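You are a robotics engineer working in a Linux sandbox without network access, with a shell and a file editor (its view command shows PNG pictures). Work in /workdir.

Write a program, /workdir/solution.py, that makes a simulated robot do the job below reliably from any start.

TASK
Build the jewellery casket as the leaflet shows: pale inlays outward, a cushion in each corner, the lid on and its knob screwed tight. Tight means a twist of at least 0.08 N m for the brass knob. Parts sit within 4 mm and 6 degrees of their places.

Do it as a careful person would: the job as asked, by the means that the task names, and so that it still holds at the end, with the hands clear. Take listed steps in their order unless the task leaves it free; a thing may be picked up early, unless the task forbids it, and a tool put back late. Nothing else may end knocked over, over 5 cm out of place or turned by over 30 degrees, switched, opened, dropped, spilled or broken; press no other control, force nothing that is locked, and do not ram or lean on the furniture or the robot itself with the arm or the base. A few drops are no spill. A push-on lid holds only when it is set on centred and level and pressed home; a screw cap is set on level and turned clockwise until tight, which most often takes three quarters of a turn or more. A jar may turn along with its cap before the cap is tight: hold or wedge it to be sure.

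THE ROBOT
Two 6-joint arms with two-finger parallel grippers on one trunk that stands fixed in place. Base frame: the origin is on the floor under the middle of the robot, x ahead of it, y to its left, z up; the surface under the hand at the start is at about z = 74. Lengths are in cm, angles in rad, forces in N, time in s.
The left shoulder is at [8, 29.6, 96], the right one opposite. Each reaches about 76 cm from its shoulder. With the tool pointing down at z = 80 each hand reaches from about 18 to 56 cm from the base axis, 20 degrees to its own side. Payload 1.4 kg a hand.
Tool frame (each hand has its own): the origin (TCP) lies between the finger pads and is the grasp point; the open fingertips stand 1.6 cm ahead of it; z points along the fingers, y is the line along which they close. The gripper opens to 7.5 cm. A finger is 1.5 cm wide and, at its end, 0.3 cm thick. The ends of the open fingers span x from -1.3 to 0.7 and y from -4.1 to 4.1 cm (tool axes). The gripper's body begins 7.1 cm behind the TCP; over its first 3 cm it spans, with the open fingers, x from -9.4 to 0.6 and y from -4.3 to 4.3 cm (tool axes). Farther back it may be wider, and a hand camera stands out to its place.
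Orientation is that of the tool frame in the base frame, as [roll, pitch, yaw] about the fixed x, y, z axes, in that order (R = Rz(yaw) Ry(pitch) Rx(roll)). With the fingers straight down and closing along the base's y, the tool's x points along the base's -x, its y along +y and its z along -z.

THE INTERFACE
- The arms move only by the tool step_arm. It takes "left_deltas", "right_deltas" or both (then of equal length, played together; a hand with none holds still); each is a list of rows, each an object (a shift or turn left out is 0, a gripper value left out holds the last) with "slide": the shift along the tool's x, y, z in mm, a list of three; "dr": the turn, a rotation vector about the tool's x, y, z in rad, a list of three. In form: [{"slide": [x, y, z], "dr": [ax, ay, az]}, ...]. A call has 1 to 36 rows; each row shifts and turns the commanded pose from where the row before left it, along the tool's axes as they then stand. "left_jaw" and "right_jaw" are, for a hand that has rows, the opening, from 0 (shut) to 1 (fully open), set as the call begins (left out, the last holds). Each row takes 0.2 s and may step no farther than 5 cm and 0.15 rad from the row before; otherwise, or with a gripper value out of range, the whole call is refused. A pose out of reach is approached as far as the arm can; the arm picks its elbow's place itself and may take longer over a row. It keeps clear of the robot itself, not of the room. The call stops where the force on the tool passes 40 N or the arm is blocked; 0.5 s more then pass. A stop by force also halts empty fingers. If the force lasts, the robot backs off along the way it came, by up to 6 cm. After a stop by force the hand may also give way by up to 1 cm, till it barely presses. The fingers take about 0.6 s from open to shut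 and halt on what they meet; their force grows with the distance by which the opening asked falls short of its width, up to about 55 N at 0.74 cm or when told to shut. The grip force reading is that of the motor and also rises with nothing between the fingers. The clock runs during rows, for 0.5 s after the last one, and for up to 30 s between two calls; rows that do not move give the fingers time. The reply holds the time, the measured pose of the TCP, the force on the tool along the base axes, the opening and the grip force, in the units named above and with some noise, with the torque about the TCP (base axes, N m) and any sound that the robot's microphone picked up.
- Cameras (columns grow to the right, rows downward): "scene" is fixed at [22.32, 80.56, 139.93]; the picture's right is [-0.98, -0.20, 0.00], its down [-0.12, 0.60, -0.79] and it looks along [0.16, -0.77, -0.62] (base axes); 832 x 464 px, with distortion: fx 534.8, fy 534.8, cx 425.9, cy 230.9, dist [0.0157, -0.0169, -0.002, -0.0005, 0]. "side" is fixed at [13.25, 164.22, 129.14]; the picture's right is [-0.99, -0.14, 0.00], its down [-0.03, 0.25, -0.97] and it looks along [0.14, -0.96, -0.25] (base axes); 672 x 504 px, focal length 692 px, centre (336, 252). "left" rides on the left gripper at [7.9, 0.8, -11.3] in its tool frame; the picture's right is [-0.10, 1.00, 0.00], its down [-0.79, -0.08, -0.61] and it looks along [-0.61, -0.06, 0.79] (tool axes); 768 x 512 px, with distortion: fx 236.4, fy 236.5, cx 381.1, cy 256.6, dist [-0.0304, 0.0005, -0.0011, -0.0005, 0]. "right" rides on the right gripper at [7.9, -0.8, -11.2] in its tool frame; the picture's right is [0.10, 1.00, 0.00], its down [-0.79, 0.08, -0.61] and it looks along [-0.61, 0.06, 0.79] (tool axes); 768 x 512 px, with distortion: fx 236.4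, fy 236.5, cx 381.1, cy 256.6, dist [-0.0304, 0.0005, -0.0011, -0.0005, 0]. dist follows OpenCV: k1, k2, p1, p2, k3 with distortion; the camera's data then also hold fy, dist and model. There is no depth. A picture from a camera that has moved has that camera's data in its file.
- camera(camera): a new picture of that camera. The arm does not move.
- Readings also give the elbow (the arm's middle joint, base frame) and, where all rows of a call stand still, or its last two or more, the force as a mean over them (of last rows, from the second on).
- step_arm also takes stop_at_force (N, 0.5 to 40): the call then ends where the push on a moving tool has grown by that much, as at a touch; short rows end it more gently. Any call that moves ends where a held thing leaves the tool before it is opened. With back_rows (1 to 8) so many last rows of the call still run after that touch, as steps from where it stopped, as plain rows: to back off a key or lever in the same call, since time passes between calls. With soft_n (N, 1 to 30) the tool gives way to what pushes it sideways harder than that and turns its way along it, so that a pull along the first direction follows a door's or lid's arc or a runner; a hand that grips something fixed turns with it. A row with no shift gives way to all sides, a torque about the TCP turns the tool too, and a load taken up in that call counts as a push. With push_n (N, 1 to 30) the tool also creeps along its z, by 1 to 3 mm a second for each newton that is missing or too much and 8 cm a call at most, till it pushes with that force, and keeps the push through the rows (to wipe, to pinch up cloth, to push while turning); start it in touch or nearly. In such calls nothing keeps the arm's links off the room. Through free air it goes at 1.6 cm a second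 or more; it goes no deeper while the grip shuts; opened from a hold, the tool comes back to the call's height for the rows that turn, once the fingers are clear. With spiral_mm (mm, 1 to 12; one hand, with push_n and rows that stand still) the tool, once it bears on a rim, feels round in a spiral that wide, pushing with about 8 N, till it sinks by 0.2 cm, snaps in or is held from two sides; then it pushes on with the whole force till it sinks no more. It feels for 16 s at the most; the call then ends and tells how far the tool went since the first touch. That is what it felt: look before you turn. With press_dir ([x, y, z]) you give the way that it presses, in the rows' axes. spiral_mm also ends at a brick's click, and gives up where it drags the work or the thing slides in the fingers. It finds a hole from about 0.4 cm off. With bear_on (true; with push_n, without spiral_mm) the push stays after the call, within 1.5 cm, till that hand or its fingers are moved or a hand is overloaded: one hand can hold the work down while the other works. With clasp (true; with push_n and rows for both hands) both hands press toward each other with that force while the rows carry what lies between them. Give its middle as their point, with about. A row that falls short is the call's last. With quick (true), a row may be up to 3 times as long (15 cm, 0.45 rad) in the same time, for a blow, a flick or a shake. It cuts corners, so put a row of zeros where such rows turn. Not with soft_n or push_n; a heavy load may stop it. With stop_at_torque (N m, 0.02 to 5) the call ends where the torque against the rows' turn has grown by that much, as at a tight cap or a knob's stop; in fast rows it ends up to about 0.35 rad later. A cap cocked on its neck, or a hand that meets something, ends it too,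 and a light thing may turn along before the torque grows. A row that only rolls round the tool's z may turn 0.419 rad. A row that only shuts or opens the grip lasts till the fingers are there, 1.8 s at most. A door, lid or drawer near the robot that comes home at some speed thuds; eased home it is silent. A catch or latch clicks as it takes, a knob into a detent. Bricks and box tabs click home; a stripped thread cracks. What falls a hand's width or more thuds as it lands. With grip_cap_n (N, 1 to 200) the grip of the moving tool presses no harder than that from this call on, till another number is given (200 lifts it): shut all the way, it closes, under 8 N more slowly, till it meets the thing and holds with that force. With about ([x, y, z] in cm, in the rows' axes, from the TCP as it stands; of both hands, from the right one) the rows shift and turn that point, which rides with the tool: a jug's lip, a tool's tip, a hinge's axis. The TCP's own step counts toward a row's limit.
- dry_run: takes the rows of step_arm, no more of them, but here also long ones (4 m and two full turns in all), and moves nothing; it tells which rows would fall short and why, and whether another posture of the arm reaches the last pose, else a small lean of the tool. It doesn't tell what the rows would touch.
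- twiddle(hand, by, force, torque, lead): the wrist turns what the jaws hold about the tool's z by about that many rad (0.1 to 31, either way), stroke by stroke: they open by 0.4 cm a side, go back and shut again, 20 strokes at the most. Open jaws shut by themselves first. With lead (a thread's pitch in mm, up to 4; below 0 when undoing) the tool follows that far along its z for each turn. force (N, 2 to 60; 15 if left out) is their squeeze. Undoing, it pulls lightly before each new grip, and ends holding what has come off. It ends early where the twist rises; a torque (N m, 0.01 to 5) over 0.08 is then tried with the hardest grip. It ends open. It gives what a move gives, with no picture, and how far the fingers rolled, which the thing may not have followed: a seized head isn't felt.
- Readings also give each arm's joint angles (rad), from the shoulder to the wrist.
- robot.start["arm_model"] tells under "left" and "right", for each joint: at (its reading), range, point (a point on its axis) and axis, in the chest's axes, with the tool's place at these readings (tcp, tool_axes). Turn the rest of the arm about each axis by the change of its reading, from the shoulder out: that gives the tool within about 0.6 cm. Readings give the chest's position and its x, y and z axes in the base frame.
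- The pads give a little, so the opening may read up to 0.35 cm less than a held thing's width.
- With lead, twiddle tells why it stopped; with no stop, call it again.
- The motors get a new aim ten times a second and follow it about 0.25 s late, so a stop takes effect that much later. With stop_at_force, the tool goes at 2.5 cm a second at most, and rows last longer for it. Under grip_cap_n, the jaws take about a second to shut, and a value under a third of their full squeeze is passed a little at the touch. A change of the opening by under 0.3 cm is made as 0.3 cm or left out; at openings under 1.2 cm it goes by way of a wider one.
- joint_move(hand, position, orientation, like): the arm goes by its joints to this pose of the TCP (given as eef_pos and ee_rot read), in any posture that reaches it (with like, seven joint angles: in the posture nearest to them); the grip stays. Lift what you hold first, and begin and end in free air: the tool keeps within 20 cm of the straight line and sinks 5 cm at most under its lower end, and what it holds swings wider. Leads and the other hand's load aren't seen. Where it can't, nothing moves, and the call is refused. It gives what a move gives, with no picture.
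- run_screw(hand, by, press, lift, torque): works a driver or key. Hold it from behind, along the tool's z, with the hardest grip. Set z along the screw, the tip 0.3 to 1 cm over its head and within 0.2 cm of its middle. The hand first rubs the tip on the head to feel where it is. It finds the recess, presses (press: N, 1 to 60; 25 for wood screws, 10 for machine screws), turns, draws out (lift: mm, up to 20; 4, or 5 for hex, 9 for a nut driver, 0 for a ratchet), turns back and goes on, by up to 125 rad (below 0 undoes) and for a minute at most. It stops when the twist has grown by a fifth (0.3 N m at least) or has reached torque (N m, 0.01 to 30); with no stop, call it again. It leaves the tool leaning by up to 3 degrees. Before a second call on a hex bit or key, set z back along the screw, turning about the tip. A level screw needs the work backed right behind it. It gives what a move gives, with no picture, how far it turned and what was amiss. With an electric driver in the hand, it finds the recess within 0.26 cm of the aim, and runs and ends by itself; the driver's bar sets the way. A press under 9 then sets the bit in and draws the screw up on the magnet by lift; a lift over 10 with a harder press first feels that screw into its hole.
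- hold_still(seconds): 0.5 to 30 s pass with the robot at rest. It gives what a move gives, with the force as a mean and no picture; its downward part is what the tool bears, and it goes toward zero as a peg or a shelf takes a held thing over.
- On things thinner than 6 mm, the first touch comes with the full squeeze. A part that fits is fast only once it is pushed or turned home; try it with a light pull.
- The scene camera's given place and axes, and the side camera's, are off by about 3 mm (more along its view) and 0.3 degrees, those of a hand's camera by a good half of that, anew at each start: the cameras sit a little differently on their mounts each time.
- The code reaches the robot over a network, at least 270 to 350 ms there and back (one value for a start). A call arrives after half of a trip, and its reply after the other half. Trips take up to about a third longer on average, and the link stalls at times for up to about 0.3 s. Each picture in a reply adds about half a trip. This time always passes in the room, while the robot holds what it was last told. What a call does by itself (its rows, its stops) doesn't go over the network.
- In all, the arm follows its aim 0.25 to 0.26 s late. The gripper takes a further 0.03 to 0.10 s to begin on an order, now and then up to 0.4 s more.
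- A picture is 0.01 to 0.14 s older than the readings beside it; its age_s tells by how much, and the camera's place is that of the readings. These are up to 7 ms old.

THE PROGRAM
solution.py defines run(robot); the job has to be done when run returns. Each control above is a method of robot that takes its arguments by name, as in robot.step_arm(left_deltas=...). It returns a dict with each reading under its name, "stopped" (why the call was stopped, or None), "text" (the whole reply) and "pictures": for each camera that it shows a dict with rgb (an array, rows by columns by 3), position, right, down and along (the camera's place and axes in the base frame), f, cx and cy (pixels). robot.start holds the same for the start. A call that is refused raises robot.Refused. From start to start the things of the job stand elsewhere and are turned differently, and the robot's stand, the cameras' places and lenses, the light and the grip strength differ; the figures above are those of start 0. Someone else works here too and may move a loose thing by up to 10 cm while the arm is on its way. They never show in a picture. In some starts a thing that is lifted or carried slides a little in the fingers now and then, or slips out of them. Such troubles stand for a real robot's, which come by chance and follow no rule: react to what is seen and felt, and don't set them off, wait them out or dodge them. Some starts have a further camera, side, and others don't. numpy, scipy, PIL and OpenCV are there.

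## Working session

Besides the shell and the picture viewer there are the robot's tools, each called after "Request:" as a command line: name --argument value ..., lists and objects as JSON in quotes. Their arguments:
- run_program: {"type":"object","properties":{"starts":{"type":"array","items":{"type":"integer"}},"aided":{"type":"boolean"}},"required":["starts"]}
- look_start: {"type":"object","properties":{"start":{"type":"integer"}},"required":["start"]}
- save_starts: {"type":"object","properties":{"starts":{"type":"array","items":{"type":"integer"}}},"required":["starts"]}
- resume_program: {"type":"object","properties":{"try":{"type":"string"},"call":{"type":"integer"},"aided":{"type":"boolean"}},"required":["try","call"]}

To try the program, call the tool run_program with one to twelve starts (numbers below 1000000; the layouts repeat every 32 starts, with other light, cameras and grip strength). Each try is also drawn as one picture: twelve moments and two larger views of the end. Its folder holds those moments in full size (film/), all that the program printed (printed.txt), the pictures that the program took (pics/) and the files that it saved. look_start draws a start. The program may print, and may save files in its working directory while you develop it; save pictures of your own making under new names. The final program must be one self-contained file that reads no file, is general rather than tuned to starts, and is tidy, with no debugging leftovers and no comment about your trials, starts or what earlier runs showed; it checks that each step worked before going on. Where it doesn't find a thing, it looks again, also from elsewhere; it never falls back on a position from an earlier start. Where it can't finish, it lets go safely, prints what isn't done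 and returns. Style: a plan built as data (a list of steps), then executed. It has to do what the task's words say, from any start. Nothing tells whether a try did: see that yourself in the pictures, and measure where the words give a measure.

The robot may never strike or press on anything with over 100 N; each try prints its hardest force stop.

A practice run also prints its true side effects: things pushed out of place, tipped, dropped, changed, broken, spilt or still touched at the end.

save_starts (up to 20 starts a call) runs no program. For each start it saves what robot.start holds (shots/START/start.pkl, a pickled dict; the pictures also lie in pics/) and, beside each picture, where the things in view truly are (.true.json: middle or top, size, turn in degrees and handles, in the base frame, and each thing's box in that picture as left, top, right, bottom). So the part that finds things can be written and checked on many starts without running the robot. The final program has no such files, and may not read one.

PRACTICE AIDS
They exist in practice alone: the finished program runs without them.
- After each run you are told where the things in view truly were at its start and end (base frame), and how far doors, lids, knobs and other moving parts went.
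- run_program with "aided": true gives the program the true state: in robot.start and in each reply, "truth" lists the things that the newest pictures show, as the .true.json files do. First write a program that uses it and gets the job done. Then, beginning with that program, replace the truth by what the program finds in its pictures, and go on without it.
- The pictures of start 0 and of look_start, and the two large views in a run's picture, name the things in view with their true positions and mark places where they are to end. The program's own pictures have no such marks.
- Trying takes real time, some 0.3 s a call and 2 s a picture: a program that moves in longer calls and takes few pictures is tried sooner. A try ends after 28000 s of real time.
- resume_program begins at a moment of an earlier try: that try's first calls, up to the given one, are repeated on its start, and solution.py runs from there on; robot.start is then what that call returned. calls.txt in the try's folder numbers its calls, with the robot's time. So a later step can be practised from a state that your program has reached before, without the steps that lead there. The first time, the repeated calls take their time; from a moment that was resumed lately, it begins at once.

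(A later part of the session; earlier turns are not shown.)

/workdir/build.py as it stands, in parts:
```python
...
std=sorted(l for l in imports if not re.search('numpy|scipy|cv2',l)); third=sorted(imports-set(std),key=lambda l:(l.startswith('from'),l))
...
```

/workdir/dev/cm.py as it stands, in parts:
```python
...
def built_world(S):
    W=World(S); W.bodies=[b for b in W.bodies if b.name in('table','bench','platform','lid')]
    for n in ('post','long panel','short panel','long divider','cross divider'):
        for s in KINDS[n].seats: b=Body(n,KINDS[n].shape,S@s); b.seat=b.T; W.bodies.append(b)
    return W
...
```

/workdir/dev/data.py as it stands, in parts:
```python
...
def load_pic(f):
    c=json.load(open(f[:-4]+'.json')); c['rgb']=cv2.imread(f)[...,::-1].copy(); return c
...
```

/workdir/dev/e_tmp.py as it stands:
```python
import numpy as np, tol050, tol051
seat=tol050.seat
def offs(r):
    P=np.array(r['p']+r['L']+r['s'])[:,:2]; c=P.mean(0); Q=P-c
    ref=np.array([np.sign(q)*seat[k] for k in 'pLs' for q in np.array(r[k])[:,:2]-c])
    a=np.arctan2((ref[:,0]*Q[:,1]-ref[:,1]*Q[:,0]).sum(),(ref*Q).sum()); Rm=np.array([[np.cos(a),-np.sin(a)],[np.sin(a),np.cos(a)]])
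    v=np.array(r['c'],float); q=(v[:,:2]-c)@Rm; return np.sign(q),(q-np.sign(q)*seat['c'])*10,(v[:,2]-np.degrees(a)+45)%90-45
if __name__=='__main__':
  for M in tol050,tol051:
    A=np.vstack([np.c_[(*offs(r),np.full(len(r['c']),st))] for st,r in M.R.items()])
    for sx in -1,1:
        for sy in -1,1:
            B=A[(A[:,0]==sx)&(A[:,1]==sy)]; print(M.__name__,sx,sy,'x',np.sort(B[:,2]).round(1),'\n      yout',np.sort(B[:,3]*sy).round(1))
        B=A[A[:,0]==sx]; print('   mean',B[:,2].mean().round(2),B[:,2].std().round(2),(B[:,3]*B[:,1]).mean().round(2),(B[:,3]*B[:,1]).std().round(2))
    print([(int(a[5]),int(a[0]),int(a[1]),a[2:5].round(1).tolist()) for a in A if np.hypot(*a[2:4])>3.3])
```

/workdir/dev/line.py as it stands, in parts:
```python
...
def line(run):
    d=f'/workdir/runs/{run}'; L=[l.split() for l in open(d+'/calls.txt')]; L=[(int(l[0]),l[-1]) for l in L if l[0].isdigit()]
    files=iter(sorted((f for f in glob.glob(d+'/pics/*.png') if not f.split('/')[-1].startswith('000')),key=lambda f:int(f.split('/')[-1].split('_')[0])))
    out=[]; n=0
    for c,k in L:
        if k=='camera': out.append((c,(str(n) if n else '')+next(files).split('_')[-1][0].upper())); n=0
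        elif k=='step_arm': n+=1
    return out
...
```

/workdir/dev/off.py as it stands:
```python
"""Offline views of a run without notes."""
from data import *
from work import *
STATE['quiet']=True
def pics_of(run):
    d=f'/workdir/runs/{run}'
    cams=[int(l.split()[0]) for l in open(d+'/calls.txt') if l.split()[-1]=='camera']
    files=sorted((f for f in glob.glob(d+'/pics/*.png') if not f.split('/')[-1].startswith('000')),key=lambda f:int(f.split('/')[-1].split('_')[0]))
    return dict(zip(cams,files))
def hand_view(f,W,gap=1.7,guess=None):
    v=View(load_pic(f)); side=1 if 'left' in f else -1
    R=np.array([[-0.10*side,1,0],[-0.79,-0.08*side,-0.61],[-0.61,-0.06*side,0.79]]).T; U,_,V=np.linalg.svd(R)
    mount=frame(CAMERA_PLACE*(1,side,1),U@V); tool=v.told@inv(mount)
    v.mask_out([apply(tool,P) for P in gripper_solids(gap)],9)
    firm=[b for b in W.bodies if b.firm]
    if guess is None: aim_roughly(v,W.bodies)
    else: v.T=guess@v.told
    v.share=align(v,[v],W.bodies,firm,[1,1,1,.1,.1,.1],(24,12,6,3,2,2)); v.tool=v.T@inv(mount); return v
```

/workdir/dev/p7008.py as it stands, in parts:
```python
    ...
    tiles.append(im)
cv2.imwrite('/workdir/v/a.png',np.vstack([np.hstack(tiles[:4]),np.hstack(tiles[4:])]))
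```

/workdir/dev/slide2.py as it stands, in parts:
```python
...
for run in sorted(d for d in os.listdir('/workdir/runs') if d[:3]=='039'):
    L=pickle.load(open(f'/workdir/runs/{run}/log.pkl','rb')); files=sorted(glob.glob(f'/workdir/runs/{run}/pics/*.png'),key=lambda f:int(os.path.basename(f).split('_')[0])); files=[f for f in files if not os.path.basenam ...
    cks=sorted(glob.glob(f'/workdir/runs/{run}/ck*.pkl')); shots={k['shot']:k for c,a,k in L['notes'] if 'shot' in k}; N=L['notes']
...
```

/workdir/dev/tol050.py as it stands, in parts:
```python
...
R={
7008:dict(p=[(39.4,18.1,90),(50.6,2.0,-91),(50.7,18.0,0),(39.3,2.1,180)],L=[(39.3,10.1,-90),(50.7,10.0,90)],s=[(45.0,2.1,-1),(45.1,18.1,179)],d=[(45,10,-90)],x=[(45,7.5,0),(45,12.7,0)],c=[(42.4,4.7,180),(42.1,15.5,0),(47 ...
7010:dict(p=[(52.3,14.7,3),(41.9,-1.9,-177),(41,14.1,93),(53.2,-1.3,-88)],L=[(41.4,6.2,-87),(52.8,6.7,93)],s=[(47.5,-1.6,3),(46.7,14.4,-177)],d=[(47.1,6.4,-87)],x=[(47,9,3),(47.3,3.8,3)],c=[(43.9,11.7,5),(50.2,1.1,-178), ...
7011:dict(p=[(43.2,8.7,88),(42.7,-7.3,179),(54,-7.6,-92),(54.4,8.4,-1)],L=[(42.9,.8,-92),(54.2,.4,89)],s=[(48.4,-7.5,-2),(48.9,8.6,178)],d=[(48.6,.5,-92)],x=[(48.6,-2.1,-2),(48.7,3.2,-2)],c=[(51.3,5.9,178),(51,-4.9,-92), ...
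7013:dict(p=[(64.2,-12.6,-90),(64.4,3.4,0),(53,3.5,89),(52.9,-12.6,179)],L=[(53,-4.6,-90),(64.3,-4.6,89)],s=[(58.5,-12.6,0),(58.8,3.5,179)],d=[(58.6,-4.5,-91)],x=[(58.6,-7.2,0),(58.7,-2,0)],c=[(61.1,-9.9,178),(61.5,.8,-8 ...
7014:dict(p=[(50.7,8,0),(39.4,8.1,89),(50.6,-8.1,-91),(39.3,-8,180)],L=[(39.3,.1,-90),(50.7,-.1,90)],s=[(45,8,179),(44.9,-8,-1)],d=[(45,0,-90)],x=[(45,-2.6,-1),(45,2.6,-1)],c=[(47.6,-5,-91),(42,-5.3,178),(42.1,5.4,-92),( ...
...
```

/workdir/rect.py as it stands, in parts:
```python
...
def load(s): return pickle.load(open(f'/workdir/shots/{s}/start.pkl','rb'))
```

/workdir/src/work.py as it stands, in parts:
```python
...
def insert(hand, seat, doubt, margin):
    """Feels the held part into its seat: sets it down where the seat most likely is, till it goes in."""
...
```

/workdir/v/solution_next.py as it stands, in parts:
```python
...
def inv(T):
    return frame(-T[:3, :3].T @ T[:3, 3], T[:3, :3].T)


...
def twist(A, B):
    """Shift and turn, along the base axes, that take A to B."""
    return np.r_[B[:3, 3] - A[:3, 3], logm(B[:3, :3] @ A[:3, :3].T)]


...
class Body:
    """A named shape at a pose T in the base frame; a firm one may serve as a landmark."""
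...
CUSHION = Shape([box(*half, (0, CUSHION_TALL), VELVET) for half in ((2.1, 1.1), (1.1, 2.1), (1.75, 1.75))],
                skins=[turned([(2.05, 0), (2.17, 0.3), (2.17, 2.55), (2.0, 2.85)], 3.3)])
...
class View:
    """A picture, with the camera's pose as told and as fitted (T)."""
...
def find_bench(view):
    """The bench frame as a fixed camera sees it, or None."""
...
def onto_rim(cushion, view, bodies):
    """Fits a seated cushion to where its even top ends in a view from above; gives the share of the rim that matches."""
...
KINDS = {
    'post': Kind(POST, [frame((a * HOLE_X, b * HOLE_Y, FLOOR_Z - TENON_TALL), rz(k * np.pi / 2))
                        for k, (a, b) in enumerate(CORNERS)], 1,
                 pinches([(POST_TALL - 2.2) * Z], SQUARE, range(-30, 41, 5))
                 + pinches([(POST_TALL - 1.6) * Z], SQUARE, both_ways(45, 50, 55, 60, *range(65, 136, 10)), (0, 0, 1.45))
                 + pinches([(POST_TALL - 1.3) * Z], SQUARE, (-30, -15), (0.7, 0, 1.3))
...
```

```bash
cd /workdir && cat > dev/mid.py <<'E'
"""mid.py run ncols calls: middle crops of hand pictures"""
import sys,glob,json,numpy as np,cv2
d='/workdir/runs/'+sys.argv[1]; nc=int(sys.argv[2])
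cams=[int(l.split()[0]) for l in open(d+'/calls.txt') if l.split()[-1]=='camera']
files=sorted((f for f in glob.glob(d+'/pics/*.png') if not f.split('/')[-1].startswith('000')),key=lambda f:int(f.split('/')[-1].split('_')[0]))
P={c:f for c,f in zip(cams,files) if 'scene' not in f}; T=[]; sel=[]
for a in sys.argv[3:]:
    lo,hi=map(int,(a+':'+a).split(':')[:2]); sel+=[c for c in P if lo<=c<=hi]
for c in sel:
    f=P[c]; im=cv2.imread(f); S=1400//nc; u,w,r=381,200,130
    M=np.array([[S/2/r,0,S/2-u*S/2/r],[0,S/2/r,S/2-w*S/2/r]]); t=cv2.warpAffine(im,M,(S,S),flags=cv2.INTER_CUBIC)
    t=(255*(t/255.)**0.7).astype(np.uint8); cv2.putText(t,str(c)+f.split('_')[-1][0],(3,14),0,0.5,(0,255,255),1); T.append(t)
while len(T)%nc: T.append(0*t)
cv2.imwrite('/workdir/v/a.png',np.vstack([np.hstack(T[i:i+nc]) for i in range(0,len(T),nc)]))
E
python dev/mid.py 051_start8011 6 770:965
```

```text
(no output)
```

View /workdir/v/a.png

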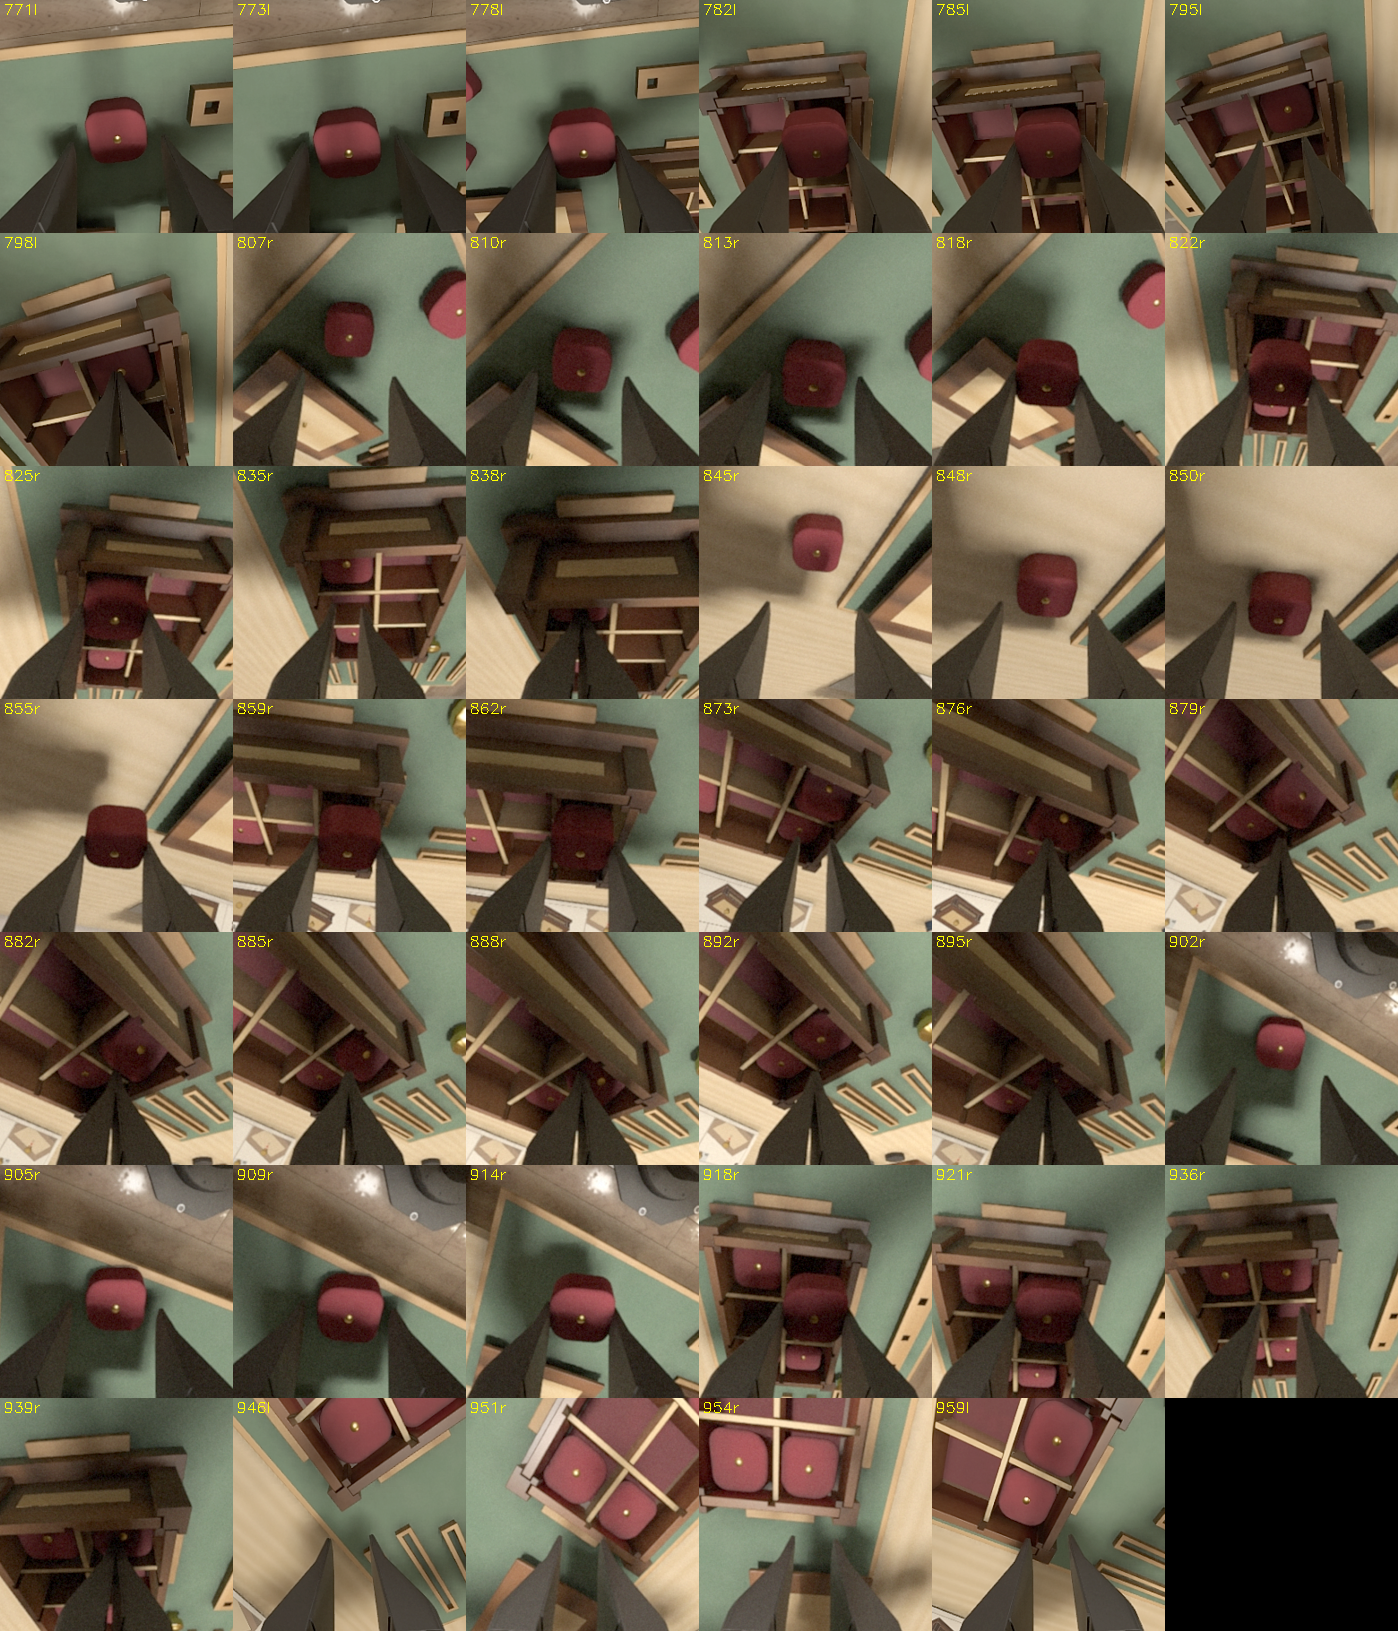

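```bash
cd /workdir; grep -n "def onto_button" -A22 src/find.py; grep -n "def choose" -B60 -A40 src/plan.py | sed -n 1,150p
```

```text
249:def onto_button(cushion, view, bodies, reach=1.0):
250-    """Shifts a cushion in the plane of its top till its brass button is where a view has it; tells whether it has."""
251-    top = grid(*[np.arange(-reach, reach + 0.01, 0.05)] * 2, (CUSHION_TALL + 0.14,))
252-    rings = turned([(0.08, 0), (0.17, 0), (0.62, 0)])[::5]
253-    P, eye = apply(cushion.T, top), view.T[:3, 3]
254-    top = top[view.shows(P) & (cast([b for b in bodies if b is not cushion], eye, P - eye)[0] > 1)]
255-    if not len(top):
256-        return False
257-    colours = np.log(view.sample(view.project(apply(cushion.T, top[:, None] + rings))) + 8)
258-    pallor = colours[..., 1] - colours[..., 0]
259-    contrast = pallor[:, :16].mean(1) - np.sort(pallor[:, 16:], 1)[:, -2]
260-    weight = (contrast - 0.6 * contrast.max()).clip(0) * (np.linalg.norm(top - top[contrast.argmax()], axis=1) < 0.4)
261-    note('button', contrast.max(), 10 * top[contrast.argmax(), :2])  # dev
262-    if contrast.max() > 0.25:
263-        cushion.T = cushion.T @ frame(weight @ top * (1, 1, 0) / weight.sum())
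264-    return contrast.max() > 0.25
265-
266-
267-def onto_rim(cushion, view, bodies):
268-    """Fits a seated cushion to where its even top ends in a view from above; gives the share of the rim that matches."""
269-    def misses(x):
270-        return np.r_[np.linalg.norm((found - x[:2]) @ rz(x[2])[:2, :2], 4, axis=1) - x[3], (x[3] - 2.1) / 2]
271-
184-    clear = np.pad(cell * cv2.distanceTransform(free, cv2.DIST_L2, 5), 40)
185-    P, poses = apply(world.S, grid(xs, ys, (MAT_Z,))).reshape(len(xs), len(ys), 3), []
186-    for rest in rests:
187-        cells = np.unique(np.round(apply(rest, body.shape.P)[:, :2] / cell).astype(int) + 40, axis=0)
188-        room = np.min([clear[i:i + len(xs), j:j + len(ys)] for i, j in cells], 0)
189-        worth = np.where(room > 1.1, np.minimum(room, 3.5), -99) - 0.06 * np.hypot(P[..., 0] - 38, P[..., 1])
190-        for _ in range(count):
191-            if worth.max() > -50:
192-                spot = P[np.unravel_index(worth.argmax(), worth.shape)]
193-                poses.append(frame(spot, world.S[:3, :3]) @ rest)
194-                worth[np.linalg.norm(P - spot, axis=2) < 9] = -99
195-    return poses
196-
197-
198-def standing_spots(world, body):
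199-    """Upright poses on bare felt; a toppled knob is stood on the lid, where there is room for the leaning hand."""
200-    if body.name == 'knob' and fallen(body) and world.fitted('lid'):
201-        return [world.S @ frame((0, y, LID_Z + LID_TOP), rz(yaw * DEG)) for y in (-4.5, 4.5) for yaw in ROUND]
202-    turn = 360 // min(KINDS[body.name].turns, 4)
203-    return free_spots(world, body, [frame(R=rz(yaw * DEG)) for yaw in range(0, turn, 45)])
204-
205-
206-def lying_spots(world, body):
207-    """Poses of a fallen part on bare felt with the same face up."""
208-    roll = max(SQUARE, key=lambda angle: (body.T[:3, :3] @ rz(-angle * DEG))[2] @ -X)
209-    return free_spots(world, body, [lying(body.shape, 0 * Z, yaw * DEG, 0, roll * DEG) for yaw in ROUND])
210-
211-
212-def cheapest(hands, body, targets, totals, final=False):
213-    """The move that costs least by a table of targets, hands and pinches; None if none is possible."""
214-    if not np.isfinite(totals).any():
215-        return None
216-    k, i, j = np.unravel_index(np.argmin(totals), np.shape(totals))
217-    return Move(hands[i], body, kind_of(body).pinches[j], targets[k], final)
218-
219-
220-def detour(hands, body, picking, placing):
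221-    """The first leg of the best way to a seat by way of new holds on spots that were not tried yet, or None."""
222-    world, goals = hands[0].world, [(costs, 0) for costs in placing]
223-    for spots in (standing_spots, lying_spots)[:1 + fallen(body)]:
224-        poses = [T for T in spots(world, body) if all(np.any(np.array(apart(T, old)) > (1.5, 0.2)) for old in body.stops)]
225-        stops = [ratings(hands, body, T) for T in poses]
226-        for _ in range(2):
227-            rests = [min((costs + goal).min() + rest for goal, rest in goals) + 5 for costs in stops]
228-            goals += zip(stops, rests)
229-        move = cheapest(hands, body, poses, [picking + costs + rest for costs, rest in zip(stops, rests)])
230-        if move:
231-            return move
232-    if body.name == 'post' and fallen(body):
233-        picking = picking_costs(hands, body, endwise=True)
234-        return cheapest(hands, body, poses, [picking + ratings(hands, body, T) + rest for T, rest in zip(poses, rests)])
235-    return None
236-
237-
238-def free_seats(world, name):
239-    """The seats of that kind that are still empty, the farthest first."""
240-    seats = [world.S @ seat for seat in KINDS[name].seats]
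241-    return sorted((T for T in seats if all(apart(T, b.seat)[0] > 1 for b in world.fitted(name))), key=lambda T: -T[0, 3])
242-
243-
244:def choose(hands, bodies):
245-    """The next move for one of these parts of a kind, or None if none can be brought nearer its seat."""
246-    if not bodies:
247-        return None
248-    world, name = hands[0].world, bodies[0].name
249-    turns = [frame(R=rz(2 * np.pi * k / KINDS[name].turns)) for k in range(KINDS[name].turns)]
250-    seats = [[T @ turn for turn in turns] for T in free_seats(world, name)]
251-    picking = np.array([picking_costs(hands, body) for body in bodies])
252-    placing = np.array([[ratings(hands, bodies[0], T, True) for T in turned_ways] for turned_ways in seats])
253-    totals = placing[:, None] + picking[None, :, None]
254-    leaning = [name == 'cushion' and not flat_level(world.S, b.middle()) for b in bodies]
255-    best = np.where(leaning, np.inf, totals.min((2, 3, 4)))
256-    stuck = np.isinf(picking).all((1, 2))
257-    pairs = zip(*linear_sum_assignment(np.minimum(best, 25) + 25 * stuck))
258-    for s, b in sorted(pairs, key=lambda pair: best[pair] < 25 or upright(bodies[pair[1]].T)):
259-        note('choose', name, s, b, best)  # dev
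260-        if best[s, b] < 25:
261-            return cheapest(hands, bodies[b], seats[s], totals[s, b], True)
262-        move = (fallen(bodies[b]) or not stuck[b]) and detour(hands, bodies[b], picking[b], placing[s])
263-        if move:
264-            return move
265-    return None
266-
267-
268-def shelve(hands, body):
269-    """A move that stands the part on bare felt, or None."""
270-    return detour(hands, body, picking_costs(hands, body), [0])
271-
272-
273-def working_shift(world):
274-    """How far the mat has still to be slid for all on it to be in easy reach, and to leave room for all behind it."""
275-    x, y, _ = world.S[:3, 3]
276-    behind = any(fallen(post) and post.middle()[0] > x + MAT_X[1] for post in world.loose('post'))
277-    nearer = x - WORK_PLACE[0] + 3 * behind
278-    if nearer < -4.5:
279-        return 2.8 * X
280-    return np.array([-nearer, np.clip(WORK_PLACE[1] - y, 0.4 * nearer, 1.2 * nearer), 0]) * (nearer > 2.5)
281-
282-
283-def in_the_way(world, shift):
284-    """The loose parts that the mat would shove or drag off the table as it slides by that much."""
```

```bash
cd /workdir/dev && cat > acc.py <<'E'
from cm import *
import tol050,tol051
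from e_tmp import offs
from multiprocessing import Pool
def job(a):
    run,r=a; P=pics_of(run); sg,off,yaw=offs(r); rows=[]
    J={c:json.load(open(f[:-3]+'json')) for c,f in P.items()}
    # the square looks: the last run of hand pictures without a scene picture that holds 4 views from about 97 cm
    cs=sorted(P); runs=[[]]
    for c in cs:
        if 'scene' in P[c]: runs.append([c])
        else: runs[-1].append(c)
    best=None
    for g in runs:
        hi=[c for c in g[1:] if 95.6<J[c]['position'][2]<98.3 and abs(J[c]['position'][0]-45)<8]
        if len(hi)>=4 and g[0]>600 and len(g)<32 and best is None and len({(J[c]['position'][0]//3,J[c]['position'][1]//5) for c in hi})>=4 and not any(J[c]['position'][2]>100 for c in g[1:]): best=(g[0],hi)
    if best is None: return run,[]
    S=find_bench(View(load_pic(P[best[0]])))
    if S is None: return run,[]
    W=built_world(S); last={}
    for c in best[1]:
        for s in KINDS['cushion'].seats:
            if np.linalg.norm((S@s)[:2,3]-J[c]['position'][:2])<2.6: last[tuple(np.sign(s[:2,3]))]=(c,S@s)
    for k,(c,seat) in last.items():
        v=hand_view(P[c],W,2.7); b=Body('cushion',CUSHION,seat); b.seat=seat
        w=onto_rim(b,v,W.bodies+[b]); e=twist(np.eye(4),inv(seat)@b.T); i=[n for n in range(len(sg)) if tuple(sg[n])==k]
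        t=np.r_[off[i[0]],yaw[i[0]]] if i else np.full(3,np.nan)
        rows.append((c,*k,round(v.share[0],2),round(w,2),*(e[[0,1,5]]*(10,10,57.3)).round(1),*t.round(1)))
    return run,rows
if __name__=='__main__':
    A=[(f'051_start{s}',r) for s,r in tol051.R.items()]+[(f'050_start{s}',r) for s,r in tol050.R.items() if s in (7011,7014,7018,7036)]
    out=[]
    with Pool(2) as p:
        for run,rows in p.imap(job,A):
            for x in rows: print(run[-4:],*x,flush=True); out.append(x)
    O=np.array(out,float); O=O[(O[:,4]>.45)&np.isfinite(O[:,8])]; D=O[:,5:8]-O[:,8:11]; print(len(O),D.mean(0).round(2),D.std(0).round(2))
E
cp e_tmp.py offs.py; sed -i 's/from e_tmp import/from offs import/' acc.py; OMP_NUM_THREADS=1 timeout 280 python acc.py 2>&1 | tail -70
```

```text
8004 835 -1.0 1.0 0.78 0.68 -3.4 1.9 1.3 nan nan nan
8004 838 -1.0 -1.0 0.75 0.68 -2.6 2.3 1.0 -2.5 1.5 2.0
8007 840 -1.0 -1.0 0.82 0.69 -0.7 -1.5 -0.4 -0.1 -2.1 -1.8
8007 843 1.0 1.0 0.92 0.85 -3.4 2.4 0.4 -2.9 1.6 0.2
8007 846 -1.0 1.0 0.87 0.64 -2.0 2.4 1.4 nan nan nan
8007 849 1.0 -1.0 0.89 0.77 0.1 0.4 -0.4 0.4 0.1 0.2
8009 1182 1.0 -1.0 0.79 0.66 -0.9 -0.1 0.5 -1.1 -0.7 -0.9
8009 1185 -1.0 -1.0 0.79 0.7 -0.6 -2.2 0.5 -0.5 -1.8 0.1
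8009 1209 -1.0 1.0 0.82 0.68 -1.7 1.4 1.7 -0.7 0.7 3.1
8009 1212 1.0 1.0 0.88 0.64 -1.8 2.1 -0.5 -2.2 1.8 0.1
8011 946 1.0 1.0 0.9 0.8 0.4 -0.0 0.9 -1.2 -1.1 1.5
8011 951 -1.0 -1.0 0.66 0.69 -0.7 -1.1 0.4 -1.0 -1.0 -0.5
8011 954 1.0 -1.0 0.75 0.69 -1.3 -1.1 -1.0 -1.5 -1.6 -0.5
8011 959 -1.0 1.0 0.88 0.7 4.9 3.7 1.0 4.2 2.7 0.5
8012 924 1.0 -1.0 0.75 0.62 -2.1 -2.8 -2.1 -2.0 -2.2 -0.7
8015 1009 1.0 -1.0 0.85 0.75 -0.8 -1.6 -2.1 0.2 -1.8 -2.0
8015 1019 -1.0 -1.0 0.79 0.66 -1.6 -1.4 0.1 -0.4 -1.8 0.0
8015 1024 -1.0 1.0 0.86 0.85 -0.7 -0.9 0.0 nan nan nan
8017 878 -1.0 1.0 0.84 0.66 0.9 -0.4 0.9 0.5 -1.3 1.9
8017 883 1.0 -1.0 0.84 0.69 -2.8 -1.8 -0.0 -2.4 -2.0 0.9
8017 886 -1.0 -1.0 0.74 0.64 -1.2 -1.4 -0.1 0.1 -2.8 0.9
8017 891 1.0 1.0 0.93 0.79 1.1 1.2 -0.8 -0.0 0.5 -0.1
8019 908 1.0 1.0 0.86 0.79 -0.5 0.1 0.7 -1.9 0.0 1.4
8019 911 -1.0 1.0 0.77 0.7 0.7 1.4 -2.3 0.5 1.7 -0.6
8019 916 -1.0 -1.0 0.72 0.78 -1.2 -0.5 0.5 -0.9 0.2 1.4
8019 918 1.0 -1.0 0.76 0.83 -1.3 -2.6 0.2 -1.3 -1.5 1.4
8026 789 1.0 1.0 0.86 0.67 0.1 1.6 1.4 -0.8 1.8 1.5
8026 795 -1.0 -1.0 0.72 0.51 -1.2 -1.2 -0.5 -1.2 -2.3 0.5
8026 798 1.0 -1.0 0.87 0.65 -2.3 -1.0 2.3 -2.7 -0.8 1.5
8026 803 -1.0 1.0 0.88 0.72 -0.1 1.1 0.7 nan nan nan
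8031 882 1.0 1.0 0.87 0.65 -1.2 -1.2 0.6 -1.4 -1.2 0.3
8031 887 -1.0 -1.0 0.68 0.64 -1.3 -2.7 -2.1 -1.5 -1.9 -2.7
8031 890 1.0 -1.0 0.75 0.76 2.1 -0.4 -0.9 1.9 0.4 -0.7
7011 816 1.0 -1.0 0.87 0.6 -2.7 -0.6 -1.3 -1.5 -1.6 -0.3
7011 822 -1.0 1.0 0.88 0.7 -0.5 2.6 0.7 -0.2 2.3 0.7
7011 827 -1.0 -1.0 0.73 0.58 -3.0 -0.1 1.6 -3.1 -1.3 2.7
7011 832 1.0 1.0 0.93 0.65 -1.0 2.5 -0.2 -1.7 1.9 -0.3
7014 1016 1.0 1.0 0.94 0.73 -3.6 2.7 0.6 -3.6 1.9 0.5
7014 1019 -1.0 1.0 0.84 0.72 -1.7 2.3 -1.0 -2.1 1.5 -1.5
7036 823 1.0 -1.0 0.79 0.69 1.7 1.4 -2.2 1.4 1.3 -2.8
7036 826 -1.0 -1.0 0.75 0.66 0.2 -1.6 1.2 0.9 -1.8 0.2
7036 829 1.0 1.0 0.84 0.61 -3.1 1.3 -0.9 -2.9 1.8 -1.8
7036 850 -1.0 1.0 0.71 0.72 -0.9 -0.8 0.8 -0.4 -0.3 0.2
39 [ 0.    0.27 -0.19] [0.66 0.63 0.82]
```

```bash
cd /workdir && ls runs | grep -E "^04[5-9]"; python - <<'E'
import pickle,numpy as np,glob
np.set_printoptions(precision=1,suppress=True,linewidth=200)
import sys; sys.path.insert(0,'src')
for d in sorted(glob.glob('runs/049*')):
    L=pickle.load(open(d+'/log.pkl','rb')); print(d)
    for c,a,k in L['notes']:
        if a[0] in('rim','twirl','bearing','twirled') or str(a[0]).startswith('PHASE'): print(c,*[np.round(x,1) if isinstance(x,(float,np.ndarray)) else x for x in a])
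E
```

```text
045_start5014
046_start6041
047_start6041
048_start6041
049_start6041
runs/049_start6041
156 PHASE look
159 rim 96 0.7 2.1 [ 3.   0.7  0.   0.   0.  -7.1]
159 twirl 14.1 left 11.3 [-4.3  7.4 15.7] [  0. -15. -90.]
172 bearing [ 0.5 -0.4  0.8  0.3  0.5  0.1] [-6.2  3.4  3.6]
173 twirled [ 0.7 -0.5  1.3  0.1  0.2 11.3] [ 8.3 -4.3  1.5]
179 rim 96 0.7 2.1 [ 3.4  1.6  0.   0.   0.  -1.9]
182 rim 96 0.6 2.0 [-3.4 -0.5  0.   0.   0.  -1. ]
185 rim 96 0.7 2.1 [-2.5 -0.5  0.   0.   0.  -0.8]
188 rim 96 0.7 2.1 [1.7 1.4 0.  0.  0.  0.5]
188 PHASE spoil
188 twirl 13.4 left 22.4 [-5.4  8.6 15.4] [  0. -20. -75.]
197 bearing [-0.1 -0.5  1.6 -0.5  0.8 -0.1] [-4.1  1.   4. ]
198 twirled [ 1.8 -4.8  1.7 -1.3  0.  21.7] [ 9.3 -4.3  0.8]
201 twirl 11.4 left -22.4 [ 1.7 -2.  16. ] [  0.  -5. -15.]
211 bearing [-0.1  0.1 -0.2  0.2  0.4 -0.1] [-5.1  1.9  3.4]
212 twirled [ -0.7  -0.9   0.3   0.2   0.3 -22. ] [ 8.4 -3.   1.2]
215 twirl 6.3 left -22.4 [ 2.6  3.  16. ] [ 0.  0. 60.]
227 bearing [-0.9 -0.  -0.5 -0.   1.  -0.2] [-2.9  1.4  4.2]
228 twirled [  4.1   1.7  -0.9   0.8   0.2 -21.8] [-8.4  6.   2.7]
231 twirl 8.3 left 22.4 [-4.  -3.9 16. ] [   0.   -5. -120.]
239 bearing [ 0.1 -0.   0.8  0.   0.1 -0.1] [-2.   1.   2.4]
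240 twirled [ 1.9  1.1 -0.4  0.1 -0.4 22.2] [-7.8  3.1  2.2]
243 PHASE square
246 rim 96 0.6 2.1 [ 3.5  2.   0.   0.   0.  -1.4]
249 rim 96 0.5 2.1 [-2.7 -0.7  0.   0.   0.  -9.4]
249 twirl 6.9 left 15.0 [ 1.7 -2.  16. ] [  0.  -5. -15.]
258 bearing [ 0.2  0.2  0.2  0.3  0.4 -0.3] [-1.8  0.4  4.2]
259 twirled [-0.2  0.8  0.1  0.3  0.3 14.2] [ 6.8 -3.8  0.5]
265 rim 96 0.6 2.1 [-2.6 -0.4  0.   0.   0.  -1.9]
268 rim 96 0.7 2.0 [  2.    1.8   0.    0.    0.  -11.8]
268 twirl 8.2 left 18.8 [ 0.8  0.9 15.9] [  0. -10.  45.]
280 bearing [-0.5 -0.4  0.3 -0.4  0.8  0.1] [-3.   2.3  3.2]
281 twirled [ 0.6 -0.4  0.5 -0.7  0.6 18.3] [ 6.9 -6.2  1. ]
287 rim 96 0.7 2.0 [ 2.9  1.8  0.   0.   0.  -2.1]
290 rim 96 0.7 2.1 [2.  2.5 0.  0.  0.  5. ]
290 twirl 6.8 left -7.9 [-4.2 -5.3 16. ] [  0.   0. -90.]
299 bearing [-0.3  0.3 -0.3  0.2  0.5  0.1] [-1.7  0.4  2.3]
300 twirled [-0.3  1.1 -0.7  0.1  0.2 -7.4] [10.2 -3.6  0.3]
306 rim 96 0.8 2.1 [2.1 1.7 0.  0.  0.  5.1]
306 twirl 6.9 left -8.2 [-4.2 -5.3 16. ] [  0.   0. -90.]
316 bearing [-2.7  1.3 -0.9  0.3  0.9  0.1] [-3.4  0.5  2.6]
317 twirled [-2.1  2.2 -1.3  0.6  0.6 -7.5] [ 8.2 -3.3  1.5]
323 rim 94 0.7 2.1 [2.8 2.1 0.  0.  0.  4.5]
323 twirl 8.3 left -7.3 [-4.2 -5.3 16. ] [  0.   0. -90.]
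331 bearing [ 0.1  0.4 -0.6  0.6  0.4 -0.1] [-2.8  1.4  3.3]
332 twirled [ 0.7  0.7 -0.7  0.9  0.1 -7. ] [10.1 -4.2  1. ]
338 rim 96 0.6 2.1 [3.1 2.1 0.  0.  0.  1.8]
```

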